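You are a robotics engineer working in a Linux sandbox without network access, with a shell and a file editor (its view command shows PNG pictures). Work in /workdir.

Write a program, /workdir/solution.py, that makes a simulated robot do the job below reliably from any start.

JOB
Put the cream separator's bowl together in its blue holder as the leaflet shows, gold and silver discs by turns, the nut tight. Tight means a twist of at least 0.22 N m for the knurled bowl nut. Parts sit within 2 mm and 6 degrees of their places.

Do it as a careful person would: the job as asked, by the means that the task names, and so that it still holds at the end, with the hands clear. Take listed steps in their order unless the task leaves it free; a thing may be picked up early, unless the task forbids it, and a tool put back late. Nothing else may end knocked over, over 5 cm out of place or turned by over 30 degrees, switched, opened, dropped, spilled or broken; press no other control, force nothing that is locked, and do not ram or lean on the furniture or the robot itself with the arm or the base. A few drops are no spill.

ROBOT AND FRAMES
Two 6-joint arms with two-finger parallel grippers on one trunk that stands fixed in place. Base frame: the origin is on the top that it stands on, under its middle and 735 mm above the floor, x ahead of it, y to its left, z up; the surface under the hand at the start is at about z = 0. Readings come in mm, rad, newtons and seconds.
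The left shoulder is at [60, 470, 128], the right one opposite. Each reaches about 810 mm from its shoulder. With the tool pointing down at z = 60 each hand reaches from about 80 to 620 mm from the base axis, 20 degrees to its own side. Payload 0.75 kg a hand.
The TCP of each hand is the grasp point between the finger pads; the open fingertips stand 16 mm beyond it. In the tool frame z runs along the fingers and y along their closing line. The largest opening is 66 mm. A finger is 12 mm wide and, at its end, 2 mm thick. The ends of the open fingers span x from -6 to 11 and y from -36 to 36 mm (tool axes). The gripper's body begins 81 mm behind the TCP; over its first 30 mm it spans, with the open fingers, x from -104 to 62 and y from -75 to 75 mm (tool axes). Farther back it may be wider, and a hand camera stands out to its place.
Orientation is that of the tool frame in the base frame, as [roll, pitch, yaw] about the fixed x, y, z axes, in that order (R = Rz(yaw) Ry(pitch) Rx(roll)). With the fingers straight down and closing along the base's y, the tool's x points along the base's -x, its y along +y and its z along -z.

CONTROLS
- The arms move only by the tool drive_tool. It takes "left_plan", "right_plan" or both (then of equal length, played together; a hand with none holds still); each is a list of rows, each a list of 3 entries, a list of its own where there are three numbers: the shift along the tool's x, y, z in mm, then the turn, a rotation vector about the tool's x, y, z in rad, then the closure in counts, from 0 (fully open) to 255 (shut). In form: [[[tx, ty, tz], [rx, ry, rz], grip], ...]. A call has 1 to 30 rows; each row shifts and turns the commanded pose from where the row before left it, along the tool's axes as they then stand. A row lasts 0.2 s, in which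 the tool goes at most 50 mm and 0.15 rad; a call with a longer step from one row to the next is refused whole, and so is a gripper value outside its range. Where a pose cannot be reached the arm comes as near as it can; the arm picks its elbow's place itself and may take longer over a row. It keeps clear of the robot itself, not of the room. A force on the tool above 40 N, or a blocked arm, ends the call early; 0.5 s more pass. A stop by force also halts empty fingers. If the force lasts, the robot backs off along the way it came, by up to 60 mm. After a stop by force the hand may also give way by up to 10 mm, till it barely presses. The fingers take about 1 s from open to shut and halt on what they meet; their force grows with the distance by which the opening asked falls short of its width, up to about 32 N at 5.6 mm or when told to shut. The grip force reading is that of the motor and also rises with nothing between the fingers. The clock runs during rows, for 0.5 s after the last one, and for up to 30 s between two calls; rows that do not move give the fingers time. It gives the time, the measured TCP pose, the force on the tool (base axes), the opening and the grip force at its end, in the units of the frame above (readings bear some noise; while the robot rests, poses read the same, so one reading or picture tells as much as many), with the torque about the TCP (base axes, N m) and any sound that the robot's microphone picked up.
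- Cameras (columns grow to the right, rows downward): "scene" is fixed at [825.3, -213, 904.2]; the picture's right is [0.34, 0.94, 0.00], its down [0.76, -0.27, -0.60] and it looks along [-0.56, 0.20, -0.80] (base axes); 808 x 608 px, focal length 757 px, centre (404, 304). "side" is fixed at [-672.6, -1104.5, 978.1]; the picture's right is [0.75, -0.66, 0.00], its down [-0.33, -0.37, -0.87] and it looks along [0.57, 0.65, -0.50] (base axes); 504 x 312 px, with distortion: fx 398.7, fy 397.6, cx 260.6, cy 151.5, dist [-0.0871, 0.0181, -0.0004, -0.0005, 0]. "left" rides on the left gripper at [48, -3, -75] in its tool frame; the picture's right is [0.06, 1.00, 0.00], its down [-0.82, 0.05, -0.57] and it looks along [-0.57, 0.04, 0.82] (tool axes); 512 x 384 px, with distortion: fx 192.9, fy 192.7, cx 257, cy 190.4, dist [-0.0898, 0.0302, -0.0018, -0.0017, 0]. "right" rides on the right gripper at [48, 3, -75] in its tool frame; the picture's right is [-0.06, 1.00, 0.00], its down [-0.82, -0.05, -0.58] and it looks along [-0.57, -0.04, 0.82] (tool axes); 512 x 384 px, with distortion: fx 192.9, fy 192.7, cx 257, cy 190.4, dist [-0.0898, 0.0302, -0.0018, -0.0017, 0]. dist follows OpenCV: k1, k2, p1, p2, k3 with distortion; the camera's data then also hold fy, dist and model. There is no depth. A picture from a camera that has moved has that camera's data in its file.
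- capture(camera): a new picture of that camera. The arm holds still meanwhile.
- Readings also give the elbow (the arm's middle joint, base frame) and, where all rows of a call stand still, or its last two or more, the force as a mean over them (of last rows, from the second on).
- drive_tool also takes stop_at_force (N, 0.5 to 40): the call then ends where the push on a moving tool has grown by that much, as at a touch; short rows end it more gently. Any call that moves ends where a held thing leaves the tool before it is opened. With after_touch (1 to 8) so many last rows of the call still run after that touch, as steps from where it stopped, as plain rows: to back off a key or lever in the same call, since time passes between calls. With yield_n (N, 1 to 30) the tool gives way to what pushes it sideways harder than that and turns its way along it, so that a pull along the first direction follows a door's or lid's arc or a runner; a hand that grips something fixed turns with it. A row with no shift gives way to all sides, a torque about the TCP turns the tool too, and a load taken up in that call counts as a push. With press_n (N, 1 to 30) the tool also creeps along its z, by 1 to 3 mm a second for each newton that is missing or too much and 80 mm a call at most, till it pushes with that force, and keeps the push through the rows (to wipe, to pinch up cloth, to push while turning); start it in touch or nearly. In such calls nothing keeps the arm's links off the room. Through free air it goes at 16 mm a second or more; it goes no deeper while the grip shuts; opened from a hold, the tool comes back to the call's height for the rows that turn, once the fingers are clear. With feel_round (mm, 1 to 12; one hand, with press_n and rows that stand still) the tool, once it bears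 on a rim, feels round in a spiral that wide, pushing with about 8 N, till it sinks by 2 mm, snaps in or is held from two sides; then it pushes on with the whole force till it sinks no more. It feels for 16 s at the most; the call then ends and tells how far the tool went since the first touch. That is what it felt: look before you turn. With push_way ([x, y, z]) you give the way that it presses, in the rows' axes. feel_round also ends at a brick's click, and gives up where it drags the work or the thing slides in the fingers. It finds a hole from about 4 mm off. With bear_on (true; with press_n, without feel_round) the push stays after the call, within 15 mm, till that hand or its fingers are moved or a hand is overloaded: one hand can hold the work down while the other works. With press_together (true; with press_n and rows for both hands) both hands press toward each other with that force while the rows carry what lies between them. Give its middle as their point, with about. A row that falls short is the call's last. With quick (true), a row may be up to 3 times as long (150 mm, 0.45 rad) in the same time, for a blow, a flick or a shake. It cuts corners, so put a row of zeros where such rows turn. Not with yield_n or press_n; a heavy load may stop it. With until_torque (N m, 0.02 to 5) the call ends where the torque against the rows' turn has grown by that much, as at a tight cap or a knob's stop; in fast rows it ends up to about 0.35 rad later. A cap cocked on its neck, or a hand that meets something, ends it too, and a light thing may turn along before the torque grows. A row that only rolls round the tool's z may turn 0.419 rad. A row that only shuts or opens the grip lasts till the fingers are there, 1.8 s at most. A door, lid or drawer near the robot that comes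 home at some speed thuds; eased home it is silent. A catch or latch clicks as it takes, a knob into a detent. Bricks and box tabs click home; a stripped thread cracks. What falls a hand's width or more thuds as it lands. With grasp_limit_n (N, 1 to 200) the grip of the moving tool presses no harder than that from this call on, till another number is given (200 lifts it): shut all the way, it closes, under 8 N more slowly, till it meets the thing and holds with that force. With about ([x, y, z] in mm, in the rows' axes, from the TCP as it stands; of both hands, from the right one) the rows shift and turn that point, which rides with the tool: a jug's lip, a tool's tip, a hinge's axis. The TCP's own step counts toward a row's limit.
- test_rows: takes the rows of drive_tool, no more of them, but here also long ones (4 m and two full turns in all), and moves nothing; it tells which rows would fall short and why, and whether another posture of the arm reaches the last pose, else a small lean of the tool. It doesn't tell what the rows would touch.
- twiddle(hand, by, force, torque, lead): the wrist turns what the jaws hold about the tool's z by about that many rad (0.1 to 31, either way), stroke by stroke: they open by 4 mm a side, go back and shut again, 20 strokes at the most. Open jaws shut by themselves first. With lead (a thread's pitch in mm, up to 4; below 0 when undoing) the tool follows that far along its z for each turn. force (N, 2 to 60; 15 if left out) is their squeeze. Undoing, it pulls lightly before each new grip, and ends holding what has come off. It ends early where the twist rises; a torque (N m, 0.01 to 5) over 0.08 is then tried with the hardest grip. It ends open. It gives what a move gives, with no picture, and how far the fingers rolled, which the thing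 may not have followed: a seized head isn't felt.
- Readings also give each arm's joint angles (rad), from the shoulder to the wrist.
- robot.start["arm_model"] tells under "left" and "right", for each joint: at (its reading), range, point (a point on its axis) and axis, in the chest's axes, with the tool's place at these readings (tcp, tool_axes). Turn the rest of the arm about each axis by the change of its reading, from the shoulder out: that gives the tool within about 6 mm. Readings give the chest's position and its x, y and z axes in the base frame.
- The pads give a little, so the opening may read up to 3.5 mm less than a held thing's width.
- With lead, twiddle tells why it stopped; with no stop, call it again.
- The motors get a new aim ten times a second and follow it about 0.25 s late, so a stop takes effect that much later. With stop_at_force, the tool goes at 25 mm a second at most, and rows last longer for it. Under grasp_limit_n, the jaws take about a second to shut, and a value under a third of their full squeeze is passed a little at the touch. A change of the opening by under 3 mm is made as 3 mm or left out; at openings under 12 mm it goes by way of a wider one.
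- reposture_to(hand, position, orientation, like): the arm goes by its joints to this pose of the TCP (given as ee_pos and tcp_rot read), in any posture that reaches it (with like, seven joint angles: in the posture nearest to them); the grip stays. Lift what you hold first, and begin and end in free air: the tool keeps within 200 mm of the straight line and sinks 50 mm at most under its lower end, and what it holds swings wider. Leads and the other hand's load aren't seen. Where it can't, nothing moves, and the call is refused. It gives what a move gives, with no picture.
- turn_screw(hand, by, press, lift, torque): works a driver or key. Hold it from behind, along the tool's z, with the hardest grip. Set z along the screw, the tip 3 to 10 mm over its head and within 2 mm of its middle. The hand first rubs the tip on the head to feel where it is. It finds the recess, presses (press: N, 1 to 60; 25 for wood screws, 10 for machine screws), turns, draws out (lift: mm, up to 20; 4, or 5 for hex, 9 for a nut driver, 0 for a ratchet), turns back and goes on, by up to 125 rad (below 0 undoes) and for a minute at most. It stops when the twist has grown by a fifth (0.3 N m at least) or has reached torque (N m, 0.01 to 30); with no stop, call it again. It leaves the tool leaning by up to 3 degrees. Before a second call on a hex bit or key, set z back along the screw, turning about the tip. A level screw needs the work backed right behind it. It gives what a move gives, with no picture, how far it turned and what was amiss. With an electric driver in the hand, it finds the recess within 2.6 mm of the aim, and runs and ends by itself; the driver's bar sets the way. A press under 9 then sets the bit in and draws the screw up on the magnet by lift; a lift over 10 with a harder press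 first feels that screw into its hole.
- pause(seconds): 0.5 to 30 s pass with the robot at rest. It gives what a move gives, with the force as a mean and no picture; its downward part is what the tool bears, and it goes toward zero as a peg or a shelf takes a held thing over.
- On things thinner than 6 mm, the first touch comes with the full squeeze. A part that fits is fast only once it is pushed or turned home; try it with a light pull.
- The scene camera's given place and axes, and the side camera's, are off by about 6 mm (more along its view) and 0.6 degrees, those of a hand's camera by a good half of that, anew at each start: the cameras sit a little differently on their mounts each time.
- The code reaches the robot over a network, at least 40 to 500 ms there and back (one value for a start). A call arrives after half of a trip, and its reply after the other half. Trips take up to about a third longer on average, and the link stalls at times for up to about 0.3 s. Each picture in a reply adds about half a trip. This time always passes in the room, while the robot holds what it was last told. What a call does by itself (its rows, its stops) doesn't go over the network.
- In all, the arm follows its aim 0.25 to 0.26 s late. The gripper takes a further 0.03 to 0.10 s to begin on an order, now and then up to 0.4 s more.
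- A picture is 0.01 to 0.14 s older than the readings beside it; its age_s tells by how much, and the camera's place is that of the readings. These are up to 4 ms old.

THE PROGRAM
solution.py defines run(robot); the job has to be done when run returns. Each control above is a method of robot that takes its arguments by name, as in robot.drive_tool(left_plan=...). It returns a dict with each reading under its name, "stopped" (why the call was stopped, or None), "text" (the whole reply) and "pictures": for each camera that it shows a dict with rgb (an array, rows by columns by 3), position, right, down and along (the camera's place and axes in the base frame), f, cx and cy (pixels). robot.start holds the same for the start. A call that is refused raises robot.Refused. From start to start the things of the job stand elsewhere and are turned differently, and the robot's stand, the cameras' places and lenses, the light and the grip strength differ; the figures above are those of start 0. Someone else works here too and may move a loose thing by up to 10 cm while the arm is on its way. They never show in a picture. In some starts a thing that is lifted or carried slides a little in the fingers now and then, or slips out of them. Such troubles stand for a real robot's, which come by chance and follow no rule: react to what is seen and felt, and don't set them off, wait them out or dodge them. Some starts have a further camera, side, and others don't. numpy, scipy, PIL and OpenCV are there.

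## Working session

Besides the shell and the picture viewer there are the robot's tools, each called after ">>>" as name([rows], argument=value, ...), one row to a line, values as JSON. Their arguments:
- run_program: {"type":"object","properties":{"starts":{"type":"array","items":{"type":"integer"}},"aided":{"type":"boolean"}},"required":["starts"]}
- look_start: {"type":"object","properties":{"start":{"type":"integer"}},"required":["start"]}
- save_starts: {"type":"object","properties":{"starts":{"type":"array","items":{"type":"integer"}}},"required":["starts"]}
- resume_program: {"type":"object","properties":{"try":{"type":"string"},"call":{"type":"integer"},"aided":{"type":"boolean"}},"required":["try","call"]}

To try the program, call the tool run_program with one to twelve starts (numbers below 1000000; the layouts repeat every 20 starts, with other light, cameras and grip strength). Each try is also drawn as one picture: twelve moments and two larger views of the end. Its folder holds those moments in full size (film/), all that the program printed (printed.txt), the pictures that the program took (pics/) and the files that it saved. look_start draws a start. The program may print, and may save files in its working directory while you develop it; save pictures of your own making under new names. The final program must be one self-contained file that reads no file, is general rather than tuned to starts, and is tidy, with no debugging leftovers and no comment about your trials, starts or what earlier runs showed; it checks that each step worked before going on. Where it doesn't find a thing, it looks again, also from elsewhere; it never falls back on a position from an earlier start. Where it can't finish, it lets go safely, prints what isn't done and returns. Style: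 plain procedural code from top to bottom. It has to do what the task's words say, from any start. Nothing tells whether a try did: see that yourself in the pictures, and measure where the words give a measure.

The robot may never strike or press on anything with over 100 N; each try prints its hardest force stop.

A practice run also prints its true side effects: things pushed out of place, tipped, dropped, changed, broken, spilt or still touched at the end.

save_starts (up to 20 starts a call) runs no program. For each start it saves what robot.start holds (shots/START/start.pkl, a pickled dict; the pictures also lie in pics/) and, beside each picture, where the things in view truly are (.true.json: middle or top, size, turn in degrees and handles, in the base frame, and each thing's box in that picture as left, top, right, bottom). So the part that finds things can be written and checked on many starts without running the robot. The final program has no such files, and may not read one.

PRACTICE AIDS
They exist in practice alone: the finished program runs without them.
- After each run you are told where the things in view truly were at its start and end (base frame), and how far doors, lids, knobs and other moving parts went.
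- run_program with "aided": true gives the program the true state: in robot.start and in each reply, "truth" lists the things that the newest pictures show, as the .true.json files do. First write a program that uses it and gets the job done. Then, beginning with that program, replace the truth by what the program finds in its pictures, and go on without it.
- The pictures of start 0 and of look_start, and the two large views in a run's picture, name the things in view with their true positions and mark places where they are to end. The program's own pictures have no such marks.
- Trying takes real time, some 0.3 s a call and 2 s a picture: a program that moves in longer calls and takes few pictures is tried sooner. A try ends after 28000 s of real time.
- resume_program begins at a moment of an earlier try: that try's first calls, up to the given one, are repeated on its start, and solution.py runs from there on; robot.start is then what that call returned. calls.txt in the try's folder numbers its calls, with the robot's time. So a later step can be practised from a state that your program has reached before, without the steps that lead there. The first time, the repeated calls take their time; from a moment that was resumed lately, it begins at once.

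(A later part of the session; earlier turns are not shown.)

>>> run_program(starts=[160,161,162,163,164,165,166,167,168,169])

```text
start 160: the program ran to its end; ended at 1296 s after 746 calls; force stops 0; side effects: none; picture: runs/041_start160/film.png
truly, at the start (base frame, mm): bowl spindle middle [464.0, -147.0, 64.0], turned 66.0 degrees; sealing ring middle [415.0, -260.0, 22.0], turned -90.0 degrees; milk distributor middle [353.0, -391.0, 39.0], turned -34.0 degrees; pipped disc middle [340.0, 270.0, 32.0], turned -90.0 degrees; plain disc middle [250.0, 185.0, 32.0], turned -90.0 degrees; pipped disc middle [250.0, 355.0, 32.0], turned -90.0 degrees; plain disc middle [340.0, 185.0, 32.0], turned -90.0 degrees; pipped disc middle [430.0, 270.0, 32.0], turned -90.0 degrees; plain disc middle [340.0, 355.0, 32.0], turned -90.0 degrees; pipped disc middle [430.0, 185.0, 32.0], turned -90.0 degrees; plain disc middle [250.0, 270.0, 32.0], turned -90.0 degrees; necked top disc middle [430.0, 355.0, 39.0], turned -90.0 degrees; bowl hood middle [261.0, -390.0, 46.0], turned 38.0 degrees; knurled bowl nut middle [285.0, -295.0, 18.0], turned -90.0 degrees; separator bowl holder middle [335.0, 15.0, 24.0], turned -90.0 degrees; separator parts board middle [345.0, 15.0, 20.0], turned -90.0 degrees
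truly, at the end (base frame, mm): bowl spindle middle [335.0, 15.0, 83.0], turned 88.0 degrees; sealing ring middle [335.0, 14.0, 49.0], turned -123.0 degrees; milk distributor middle [336.0, 14.0, 83.0], turned 16.0 degrees; pipped disc middle [335.0, 14.0, 73.0], turned -119.0 degrees; plain disc middle [335.0, 14.0, 77.0], turned -96.0 degrees; pipped disc middle [335.0, 15.0, 91.0], turned -119.0 degrees; plain disc middle [335.0, 14.0, 68.0], turned -106.0 degrees; pipped disc middle [335.0, 15.0, 82.0], turned -141.0 degrees; plain disc middle [336.0, 15.0, 95.0], turned -132.0 degrees; pipped disc middle [335.0, 14.0, 64.0], turned -118.0 degrees; plain disc middle [335.0, 15.0, 86.0], turned -108.0 degrees; necked top disc middle [335.0, 15.0, 107.0], turned -139.0 degrees; bowl hood middle [335.0, 14.0, 89.0], turned 72.0 degrees; knurled bowl nut middle [335.0, 15.0, 135.0], turned -128.0 degrees; separator parts board middle [345.0, 15.0, 20.0], turned -90.0 degrees; separator bowl holder middle [335.0, 15.0, 24.0], turned -90.0 degrees
The bowl is together, and its nut has taken 0.36 N m.

start 161: the program ran to its end; ended at 1247 s after 785 calls; force stops 0; side effects: none; picture: runs/041_start161/film.png
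truly, at the start (base frame, mm): bowl spindle middle [457.0, 82.0, 64.0], turned 57.0 degrees; sealing ring middle [415.0, -210.0, 22.0], turned -90.0 degrees; milk distributor middle [367.0, -374.0, 39.0], turned -142.0 degrees; pipped disc middle [340.0, 320.0, 32.0], turned -90.0 degrees; plain disc middle [250.0, 235.0, 32.0], turned -90.0 degrees; pipped disc middle [250.0, 405.0, 32.0], turned -90.0 degrees; plain disc middle [340.0, 235.0, 32.0], turned -90.0 degrees; pipped disc middle [430.0, 320.0, 32.0], turned -90.0 degrees; plain disc middle [340.0, 405.0, 32.0], turned -90.0 degrees; pipped disc middle [430.0, 235.0, 32.0], turned -90.0 degrees; plain disc middle [250.0, 320.0, 32.0], turned -90.0 degrees; necked top disc middle [430.0, 405.0, 39.0], turned -90.0 degrees; bowl hood middle [239.0, -124.0, 46.0], turned -179.0 degrees; knurled bowl nut middle [263.0, -201.0, 18.0], turned 132.0 degrees; separator bowl holder middle [335.0, 65.0, 24.0], turned -90.0 degrees; separator parts board middle [345.0, 65.0, 20.0], turned -90.0 degrees
truly, at the end (base frame, mm): bowl spindle middle [335.0, 65.0, 83.0], turned 88.0 degrees; sealing ring middle [336.0, 65.0, 49.0], turned -122.0 degrees; milk distributor middle [335.0, 65.0, 83.0], turned -127.0 degrees; pipped disc middle [336.0, 65.0, 73.0], turned -116.0 degrees; pipped disc middle [336.0, 64.0, 91.0], turned -127.0 degrees; pipped disc middle [336.0, 64.0, 82.0], turned -127.0 degrees; plain disc middle [335.0, 64.0, 95.0], turned -138.0 degrees; pipped disc middle [336.0, 65.0, 64.0], turned -140.0 degrees; necked top disc middle [335.0, 64.0, 107.0], turned -138.0 degrees; bowl hood middle [335.0, 65.0, 89.0], turned -160.0 degrees; knurled bowl nut middle [335.0, 65.0, 135.0], turned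 47.0 degrees; separator parts board middle [345.0, 65.0, 20.0], turned -90.0 degrees; separator bowl holder middle [335.0, 65.0, 24.0], turned -90.0 degrees
Trying again: the ring is not on its seat.
The bowl is together, and its nut has taken 0.32 N m.

start 162: the program ran to its end; ended at 1050 s after 558 calls; force stops 0; side effects: none; picture: runs/041_start162/film.png
truly, at the start (base frame, mm): bowl spindle middle [360.0, -206.0, 64.0], turned 96.0 degrees; sealing ring middle [415.0, -360.0, 22.0], turned -90.0 degrees; milk distributor middle [481.0, -519.0, 39.0], turned 5.0 degrees; pipped disc middle [340.0, 170.0, 32.0], turned -90.0 degrees; plain disc middle [250.0, 85.0, 32.0], turned -90.0 degrees; pipped disc middle [250.0, 255.0, 32.0], turned -90.0 degrees; plain disc middle [340.0, 85.0, 32.0], turned -90.0 degrees; pipped disc middle [430.0, 170.0, 32.0], turned -90.0 degrees; plain disc middle [340.0, 255.0, 32.0], turned -90.0 degrees; pipped disc middle [430.0, 85.0, 32.0], turned -90.0 degrees; plain disc middle [250.0, 170.0, 32.0], turned -90.0 degrees; necked top disc middle [430.0, 255.0, 39.0], turned -90.0 degrees; bowl hood middle [234.0, -229.0, 46.0], turned -34.0 degrees; knurled bowl nut middle [269.0, -353.0, 18.0], turned 145.0 degrees; separator bowl holder middle [335.0, -85.0, 24.0], turned -90.0 degrees; separator parts board middle [345.0, -85.0, 20.0], turned -90.0 degrees
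truly, at the end (base frame, mm): bowl spindle middle [334.0, -85.0, 83.0], turned 90.0 degrees; sealing ring middle [334.0, -85.0, 50.0], turned -125.0 degrees; milk distributor middle [335.0, -85.0, 83.0], turned 71.0 degrees; pipped disc middle [335.0, -84.0, 73.0], turned -77.0 degrees; plain disc middle [336.0, -85.0, 77.0], turned -105.0 degrees; pipped disc middle [287.0, 253.0, 15.0], turned -75.0 degrees; plain disc middle [335.0, -85.0, 68.0], turned -108.0 degrees; pipped disc middle [335.0, -86.0, 82.0], turned -81.0 degrees; plain disc middle [340.0, 255.0, 32.0], turned -90.0 degrees; pipped disc middle [336.0, -85.0, 64.0], turned -110.0 degrees; plain disc middle [335.0, -86.0, 86.0], turned -113.0 degrees; necked top disc middle [430.0, 255.0, 39.0], turned -90.0 degrees; bowl hood middle [234.0, -229.0, 46.0], turned -34.0 degrees; knurled bowl nut middle [269.0, -353.0, 18.0], turned 145.0 degrees; separator bowl holder middle [335.0, -85.0, 24.0], turned -90.0 degrees; separator parts board middle [345.0, -85.0, 20.0], turned -90.0 degrees
Trying again: the gold disc is not in the hand.
Trying again: the gold disc is not where it was.
Trying again: the gold disc is not where it was.
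Trying again: the gold disc is not where it was.
Trying again: the gold disc is not where it was.
Trying again: the gold disc is not where it was.
Trying again: the gold disc is not where it was.
Stopped: the gold disc could not be set on. Not done: set the gold disc on, set the silver disc on, set the top disc on, set the hood on, set the nut on, tighten the nut.

start 163: the program ran to its end; ended at 1474 s after 760 calls; force stops 0; side effects: none; picture: runs/041_start163/film.png
truly, at the start (base frame, mm): bowl spindle middle [459.0, -94.0, 64.0], turned -40.0 degrees; sealing ring middle [415.0, -310.0, 22.0], turned -90.0 degrees; milk distributor middle [307.0, -433.0, 39.0], turned 68.0 degrees; pipped disc middle [340.0, 220.0, 32.0], turned -90.0 degrees; plain disc middle [250.0, 135.0, 32.0], turned -90.0 degrees; pipped disc middle [250.0, 305.0, 32.0], turned -90.0 degrees; plain disc middle [340.0, 135.0, 32.0], turned -90.0 degrees; pipped disc middle [430.0, 220.0, 32.0], turned -90.0 degrees; plain disc middle [340.0, 305.0, 32.0], turned -90.0 degrees; pipped disc middle [430.0, 135.0, 32.0], turned -90.0 degrees; plain disc middle [250.0, 220.0, 32.0], turned -90.0 degrees; necked top disc middle [430.0, 305.0, 39.0], turned -90.0 degrees; bowl hood middle [222.0, -207.0, 46.0], turned -67.0 degrees; knurled bowl nut middle [292.0, -302.0, 18.0], turned 45.0 degrees; separator bowl holder middle [335.0, -35.0, 24.0], turned -90.0 degrees; separator parts board middle [345.0, -35.0, 20.0], turned -90.0 degrees
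truly, at the end (base frame, mm): bowl spindle middle [335.0, -35.0, 83.0], turned -2.0 degrees; sealing ring middle [335.0, -36.0, 49.0], turned -130.0 degrees; milk distributor middle [335.0, -35.0, 83.0], turned 112.0 degrees; pipped disc middle [335.0, -35.0, 73.0], turned -108.0 degrees; plain disc middle [335.0, -35.0, 77.0], turned -95.0 degrees; pipped disc middle [335.0, -35.0, 91.0], turned -109.0 degrees; plain disc middle [335.0, -35.0, 68.0], turned -110.0 degrees; pipped disc middle [335.0, -35.0, 82.0], turned -108.0 degrees; plain disc middle [335.0, -35.0, 95.0], turned -120.0 degrees; pipped disc middle [335.0, -35.0, 64.0], turned -109.0 degrees; plain disc middle [335.0, -34.0, 86.0], turned -97.0 degrees; necked top disc middle [335.0, -34.0, 107.0], turned -127.0 degrees; bowl hood middle [336.0, -35.0, 89.0], turned -73.0 degrees; knurled bowl nut middle [335.0, -35.0, 135.0], turned -63.0 degrees; separator bowl holder middle [335.0, -35.0, 24.0], turned -90.0 degrees; separator parts board middle [345.0, -35.0, 20.0], turned -90.0 degrees
Trying again: the distributor is not where it was.
The bowl is together, and its nut has taken 0.42 N m.

start 164: the program ran to its end; ended at 1484 s after 802 calls; force stops 0; side effects: none; picture: runs/041_start164/film.png
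truly, at the start (base frame, mm): bowl spindle middle [327.0, -188.0, 64.0], turned -75.0 degrees; sealing ring middle [415.0, -260.0, 22.0], turned -90.0 degrees; milk distributor middle [489.0, -384.0, 39.0], turned -140.0 degrees; pipped disc middle [340.0, 270.0, 32.0], turned -90.0 degrees; plain disc middle [250.0, 185.0, 32.0], turned -90.0 degrees; pipped disc middle [250.0, 355.0, 32.0], turned -90.0 degrees; plain disc middle [340.0, 185.0, 32.0], turned -90.0 degrees; pipped disc middle [430.0, 270.0, 32.0], turned -90.0 degrees; plain disc middle [340.0, 355.0, 32.0], turned -90.0 degrees; pipped disc middle [430.0, 185.0, 32.0], turned -90.0 degrees; plain disc middle [250.0, 270.0, 32.0], turned -90.0 degrees; necked top disc middle [430.0, 355.0, 39.0], turned -90.0 degrees; bowl hood middle [198.0, -115.0, 46.0], turned -165.0 degrees; knurled bowl nut middle [285.0, -295.0, 18.0], turned -90.0 degrees; separator bowl holder middle [335.0, 15.0, 24.0], turned -90.0 degrees; separator parts board middle [345.0, 15.0, 20.0], turned -90.0 degrees
truly, at the end (base frame, mm): bowl spindle middle [335.0, 15.0, 83.0], turned -92.0 degrees; sealing ring middle [335.0, 15.0, 49.0], turned -123.0 degrees; milk distributor middle [335.0, 15.0, 83.0], turned -95.0 degrees; pipped disc middle [335.0, 15.0, 73.0], turned -117.0 degrees; plain disc middle [335.0, 15.0, 77.0], turned -94.0 degrees; pipped disc middle [334.0, 14.0, 91.0], turned -114.0 degrees; plain disc middle [334.0, 15.0, 68.0], turned -106.0 degrees; pipped disc middle [334.0, 15.0, 82.0], turned -117.0 degrees; plain disc middle [335.0, 15.0, 95.0], turned -133.0 degrees; plain disc middle [334.0, 15.0, 86.0], turned -106.0 degrees; necked top disc middle [334.0, 15.0, 107.0], turned -130.0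 degrees; bowl hood middle [335.0, 14.0, 89.0], turned -178.0 degrees; knurled bowl nut middle [335.0, 15.0, 135.0], turned -45.0 degrees; separator parts board middle [345.0, 15.0, 20.0], turned -90.0 degrees; separator bowl holder middle [335.0, 15.0, 24.0], turned -90.0 degrees
Trying again: the nut has slid in the fingers.
The bowl is together, and its nut has taken 0.36 N m.

start 165: the program ran to its end; ended at 1534 s after 793 calls; force stops 0; side effects: none; picture: runs/041_start165/film.png
truly, at the start (base frame, mm): bowl spindle middle [461.0, -156.0, 64.0], turned 102.0 degrees; sealing ring middle [415.0, -360.0, 22.0], turned -90.0 degrees; milk distributor middle [455.0, -437.0, 39.0], turned 125.0 degrees; pipped disc middle [340.0, 170.0, 32.0], turned -90.0 degrees; plain disc middle [250.0, 85.0, 32.0], turned -90.0 degrees; pipped disc middle [250.0, 255.0, 32.0], turned -90.0 degrees; plain disc middle [340.0, 85.0, 32.0], turned -90.0 degrees; pipped disc middle [430.0, 170.0, 32.0], turned -90.0 degrees; plain disc middle [340.0, 255.0, 32.0], turned -90.0 degrees; pipped disc middle [430.0, 85.0, 32.0], turned -90.0 degrees; plain disc middle [250.0, 170.0, 32.0], turned -90.0 degrees; necked top disc middle [430.0, 255.0, 39.0], turned -90.0 degrees; bowl hood middle [293.0, -238.0, 46.0], turned -56.0 degrees; knurled bowl nut middle [272.0, -420.0, 18.0], turned -143.0 degrees; separator bowl holder middle [335.0, -85.0, 24.0], turned -90.0 degrees; separator parts board middle [345.0, -85.0, 20.0], turned -90.0 degrees
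truly, at the end (base frame, mm): bowl spindle middle [335.0, -85.0, 83.0], turned 88.0 degrees; sealing ring middle [335.0, -86.0, 49.0], turned -130.0 degrees; milk distributor middle [335.0, -85.0, 83.0], turned 177.0 degrees; pipped disc middle [335.0, -84.0, 73.0], turned -81.0 degrees; plain disc middle [335.0, -85.0, 95.0], turned -106.0 degrees; pipped disc middle [335.0, -84.0, 91.0], turned -144.0 degrees; plain disc middle [335.0, -85.0, 68.0], turned -109.0 degrees; pipped disc middle [335.0, -85.0, 82.0], turned -84.0 degrees; plain disc middle [335.0, -84.0, 86.0], turned -158.0 degrees; pipped disc middle [335.0, -84.0, 64.0], turned -112.0 degrees; plain disc middle [335.0, -85.0, 77.0], turned -54.0 degrees; necked top disc middle [335.0, -85.0, 107.0], turned -154.0 degrees; bowl hood middle [335.0, -84.0, 89.0], turned -51.0 degrees; knurled bowl nut middle [335.0, -85.0, 135.0], turned 126.0 degrees; separator bowl holder middle [335.0, -85.0, 24.0], turned -90.0 degrees; separator parts board middle [345.0, -85.0, 20.0], turned -90.0 degrees
Trying again: the silver disc is not where it was.
Trying again: the silver disc could not be reached.
The bowl is together, and its nut has taken 0.37 N m.

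start 166: the program ran to its end; ended at 1287 s after 786 calls; force stops 0; side effects: none; picture: runs/041_start166/film.png
truly, at the start (base frame, mm): bowl spindle middle [452.0, -60.0, 64.0], turned 40.0 degrees; sealing ring middle [415.0, -260.0, 22.0], turned -90.0 degrees; milk distributor middle [510.0, -370.0, 36.0], turned -65.0 degrees; pipped disc middle [340.0, 270.0, 32.0], turned -90.0 degrees; plain disc middle [250.0, 185.0, 32.0], turned -90.0 degrees; pipped disc middle [250.0, 355.0, 32.0], turned -90.0 degrees; plain disc middle [340.0, 185.0, 32.0], turned -90.0 degrees; pipped disc middle [430.0, 270.0, 32.0], turned -90.0 degrees; plain disc middle [340.0, 355.0, 32.0], turned -90.0 degrees; pipped disc middle [430.0, 185.0, 32.0], turned -90.0 degrees; plain disc middle [250.0, 270.0, 32.0], turned -90.0 degrees; necked top disc middle [430.0, 355.0, 39.0], turned -90.0 degrees; bowl hood middle [276.0, -241.0, 46.0], turned 12.0 degrees; knurled bowl nut middle [302.0, -327.0, 18.0], turned -46.0 degrees; separator bowl holder middle [335.0, 15.0, 24.0], turned -90.0 degrees; separator parts board middle [345.0, 15.0, 20.0], turned -90.0 degrees
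truly, at the end (base frame, mm): bowl spindle middle [335.0, 15.0, 83.0], turned 88.0 degrees; sealing ring middle [335.0, 14.0, 49.0], turned -129.0 degrees; milk distributor middle [335.0, 15.0, 83.0], turned -19.0 degrees; pipped disc middle [336.0, 15.0, 73.0], turned -118.0 degrees; plain disc middle [336.0, 15.0, 77.0], turned -97.0 degrees; pipped disc middle [336.0, 15.0, 91.0], turned -118.0 degrees; plain disc middle [336.0, 16.0, 68.0], turned -109.0 degrees; pipped disc middle [335.0, 14.0, 82.0], turned -116.0 degrees; plain disc middle [336.0, 15.0, 95.0], turned -131.0 degrees; pipped disc middle [335.0, 15.0, 64.0], turned -119.0 degrees; plain disc middle [336.0, 15.0, 86.0], turned -109.0 degrees; necked top disc middle [335.0, 15.0, 107.0], turned -136.0 degrees; bowl hood middle [335.0, 15.0, 89.0], turned 22.0 degrees; knurled bowl nut middle [335.0, 15.0, 135.0], turned -50.0 degrees; separator parts board middle [345.0, 15.0, 20.0], turned -90.0 degrees; separator bowl holder middle [335.0, 15.0, 24.0], turned -90.0 degrees
Trying again: the hood is not where it was.
The bowl is together, and its nut has taken 0.36 N m.

start 167: the program ran to its end; ended at 1299 s after 730 calls; force stops 0; side effects: none; picture: runs/041_start167/film.png
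truly, at the start (base frame, mm): bowl spindle middle [415.0, -255.0, 64.0], turned -90.0 degrees; sealing ring middle [415.0, -360.0, 22.0], turned -90.0 degrees; milk distributor middle [317.0, -309.0, 39.0], turned 142.0 degrees; pipped disc middle [340.0, 170.0, 32.0], turned -90.0 degrees; plain disc middle [250.0, 85.0, 32.0], turned -90.0 degrees; pipped disc middle [250.0, 255.0, 32.0], turned -90.0 degrees; plain disc middle [340.0, 85.0, 32.0], turned -90.0 degrees; pipped disc middle [430.0, 170.0, 32.0], turned -90.0 degrees; plain disc middle [340.0, 255.0, 32.0], turned -90.0 degrees; pipped disc middle [430.0, 85.0, 32.0], turned -90.0 degrees; plain disc middle [250.0, 170.0, 32.0], turned -90.0 degrees; necked top disc middle [430.0, 255.0, 39.0], turned -90.0 degrees; bowl hood middle [175.0, -241.0, 43.0], turned -26.0 degrees; knurled bowl nut middle [289.0, -430.0, 18.0], turned -64.0 degrees; separator bowl holder middle [335.0, -85.0, 24.0], turned -90.0 degrees; separator parts board middle [345.0, -85.0, 20.0], turned -90.0 degrees
truly, at the end (base frame, mm): bowl spindle middle [335.0, -85.0, 83.0], turned -92.0 degrees; sealing ring middle [336.0, -85.0, 49.0], turned -131.0 degrees; milk distributor middle [335.0, -85.0, 83.0], turned 160.0 degrees; pipped disc middle [336.0, -85.0, 73.0], turned -80.0 degrees; plain disc middle [335.0, -85.0, 77.0], turned -107.0 degrees; pipped disc middle [334.0, -84.0, 91.0], turned -142.0 degrees; plain disc middle [335.0, -86.0, 68.0], turned -105.0 degrees; pipped disc middle [334.0, -85.0, 82.0], turned -86.0 degrees; plain disc middle [334.0, -84.0, 95.0], turned -158.0 degrees; pipped disc middle [335.0, -85.0, 64.0], turned -110.0 degrees; plain disc middle [335.0, -85.0, 86.0], turned -67.0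 degrees; necked top disc middle [334.0, -85.0, 107.0], turned -157.0 degrees; bowl hood middle [334.0, -85.0, 89.0], turned -44.0 degrees; knurled bowl nut middle [335.0, -85.0, 135.0], turned 173.0 degrees; separator bowl holder middle [335.0, -85.0, 24.0], turned -90.0 degrees; separator parts board middle [345.0, -85.0, 20.0], turned -90.0 degrees
Trying again: the silver disc could not be reached.
The bowl is together, and its nut has taken 0.38 N m.

start 168: the program ran to its end; ended at 1357 s after 778 calls; force stops 0; side effects: none; picture: runs/041_start168/film.png
truly, at the start (base frame, mm): bowl spindle middle [458.0, -167.0, 64.0], turned -158.0 degrees; sealing ring middle [415.0, -260.0, 22.0], turned -90.0 degrees; milk distributor middle [332.0, -368.0, 39.0], turned 51.0 degrees; pipped disc middle [340.0, 270.0, 32.0], turned -90.0 degrees; plain disc middle [250.0, 185.0, 32.0], turned -90.0 degrees; pipped disc middle [250.0, 355.0, 32.0], turned -90.0 degrees; plain disc middle [340.0, 185.0, 32.0], turned -90.0 degrees; pipped disc middle [430.0, 270.0, 32.0], turned -90.0 degrees; plain disc middle [340.0, 355.0, 32.0], turned -90.0 degrees; pipped disc middle [430.0, 185.0, 32.0], turned -90.0 degrees; plain disc middle [250.0, 270.0, 32.0], turned -90.0 degrees; necked top disc middle [430.0, 355.0, 39.0], turned -90.0 degrees; bowl hood middle [285.0, -220.0, 46.0], turned 18.0 degrees; knurled bowl nut middle [285.0, -295.0, 18.0], turned -90.0 degrees; separator bowl holder middle [335.0, 15.0, 24.0], turned -90.0 degrees; separator parts board middle [345.0, 15.0, 20.0], turned -90.0 degrees
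truly, at the end (base frame, mm): bowl spindle middle [335.0, 15.0, 83.0], turned -92.0 degrees; sealing ring middle [336.0, 14.0, 49.0], turned -122.0 degrees; milk distributor middle [335.0, 15.0, 83.0], turned 87.0 degrees; pipped disc middle [335.0, 14.0, 73.0], turned -120.0 degrees; plain disc middle [335.0, 14.0, 77.0], turned -99.0 degrees; pipped disc middle [335.0, 15.0, 91.0], turned -121.0 degrees; plain disc middle [335.0, 15.0, 68.0], turned -111.0 degrees; pipped disc middle [335.0, 14.0, 82.0], turned -116.0 degrees; plain disc middle [335.0, 15.0, 95.0], turned -126.0 degrees; pipped disc middle [335.0, 14.0, 64.0], turned -113.0 degrees; plain disc middle [335.0, 14.0, 86.0], turned -110.0 degrees; necked top disc middle [334.0, 15.0, 107.0], turned -129.0 degrees; bowl hood middle [335.0, 14.0, 89.0], turned 28.0 degrees; knurled bowl nut middle [335.0, 15.0, 135.0], turned -30.0 degrees; separator parts board middle [345.0, 15.0, 20.0], turned -90.0 degrees; separator bowl holder middle [335.0, 15.0, 24.0], turned -90.0 degrees
The bowl is together, and its nut has taken 0.32 N m.

start 169: the program ran to its end; ended at 1310 s after 818 calls; force stops 0; side effects: none; picture: runs/041_start169/film.png
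truly, at the start (base frame, mm): bowl spindle middle [441.0, -112.0, 64.0], turned -79.0 degrees; sealing ring middle [415.0, -360.0, 22.0], turned -90.0 degrees; milk distributor middle [319.0, -394.0, 39.0], turned 75.0 degrees; pipped disc middle [340.0, 170.0, 32.0], turned -90.0 degrees; plain disc middle [250.0, 85.0, 32.0], turned -90.0 degrees; pipped disc middle [250.0, 255.0, 32.0], turned -90.0 degrees; plain disc middle [340.0, 85.0, 32.0], turned -90.0 degrees; pipped disc middle [430.0, 170.0, 32.0], turned -90.0 degrees; plain disc middle [340.0, 255.0, 32.0], turned -90.0 degrees; pipped disc middle [430.0, 85.0, 32.0], turned -90.0 degrees; plain disc middle [250.0, 170.0, 32.0], turned -90.0 degrees; necked top disc middle [430.0, 255.0, 39.0], turned -90.0 degrees; bowl hood middle [207.0, -210.0, 46.0], turned 31.0 degrees; knurled bowl nut middle [220.0, -295.0, 18.0], turned 74.0 degrees; separator bowl holder middle [335.0, -85.0, 24.0], turned -90.0 degrees; separator parts board middle [345.0, -85.0, 20.0], turned -90.0 degrees
truly, at the end (base frame, mm): bowl spindle middle [335.0, -85.0, 83.0], turned -93.0 degrees; sealing ring middle [334.0, -86.0, 49.0], turned -130.0 degrees; milk distributor middle [334.0, -85.0, 83.0], turned 115.0 degrees; pipped disc middle [335.0, -86.0, 73.0], turned -79.0 degrees; plain disc middle [335.0, -85.0, 77.0], turned -104.0 degrees; pipped disc middle [335.0, -85.0, 91.0], turned -75.0 degrees; plain disc middle [334.0, -85.0, 68.0], turned -109.0 degrees; pipped disc middle [335.0, -85.0, 82.0], turned -164.0 degrees; plain disc middle [335.0, -85.0, 95.0], turned -86.0 degrees; pipped disc middle [334.0, -85.0, 64.0], turned -109.0 degrees; plain disc middle [335.0, -85.0, 86.0], turned -104.0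 degrees; necked top disc middle [335.0, -86.0, 107.0], turned -99.0 degrees; bowl hood middle [334.0, -86.0, 89.0], turned 25.0 degrees; knurled bowl nut middle [335.0, -85.0, 135.0], turned -40.0 degrees; separator bowl holder middle [335.0, -85.0, 24.0], turned -90.0 degrees; separator parts board middle [345.0, -85.0, 20.0], turned -90.0 degrees
Trying again: the silver disc could not be reached.
Trying again: the gold disc is not on its seat.
The bowl is together, and its nut has taken 0.38 N m.
```

```bash
cd /workdir; ls; ls runs | tail -20; wc -l solution.py; ls runs/041_start162 runs/041_start162/pics | head -50; cat runs/041_start162/printed.txt
```

```text
dev
pics
runs
shots
solution.py
start0
034_start104
034_start108
034_start110
034_start112
035_start104
036_start104
037_start102
038_start112
039_start104
040_start112
041_start160
041_start161
041_start162
041_start163
041_start164
041_start165
041_start166
041_start167
041_start168
041_start169
1865 solution.py
runs/041_start162:
calls.txt
film
film.png
pics
printed.txt
solution.py

runs/041_start162/pics:
000_left.json
000_left.png
000_right.json
000_right.png
000_scene.json
000_scene.png
000_side.json
000_side.png
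002_left.json
002_left.png
005_right.json
005_right.png
009_left.json
009_left.png
011_left.json
011_left.png
014_left.json
014_left.png
016_left.json
016_left.png
019_left.json
019_left.png
021_left.json
021_left.png
024_left.json
024_left.png
026_left.json
026_left.png
029_left.json
029_left.png
033_right.json
033_right.png
035_right.json
035_right.png
038_right.json
038_right.png
040_right.json
040_right.png
043_right.json
043_right.png
045_right.json
Trying again: the gold disc is not in the hand.
Trying again: the gold disc is not where it was.
Trying again: the gold disc is not where it was.
Trying again: the gold disc is not where it was.
Trying again: the gold disc is not where it was.
Trying again: the gold disc is not where it was.
Trying again: the gold disc is not where it was.
Stopped: the gold disc could not be set on. Not done: set the gold disc on, set the silver disc on, set the top disc on, set the hood on, set the nut on, tighten the nut.
```

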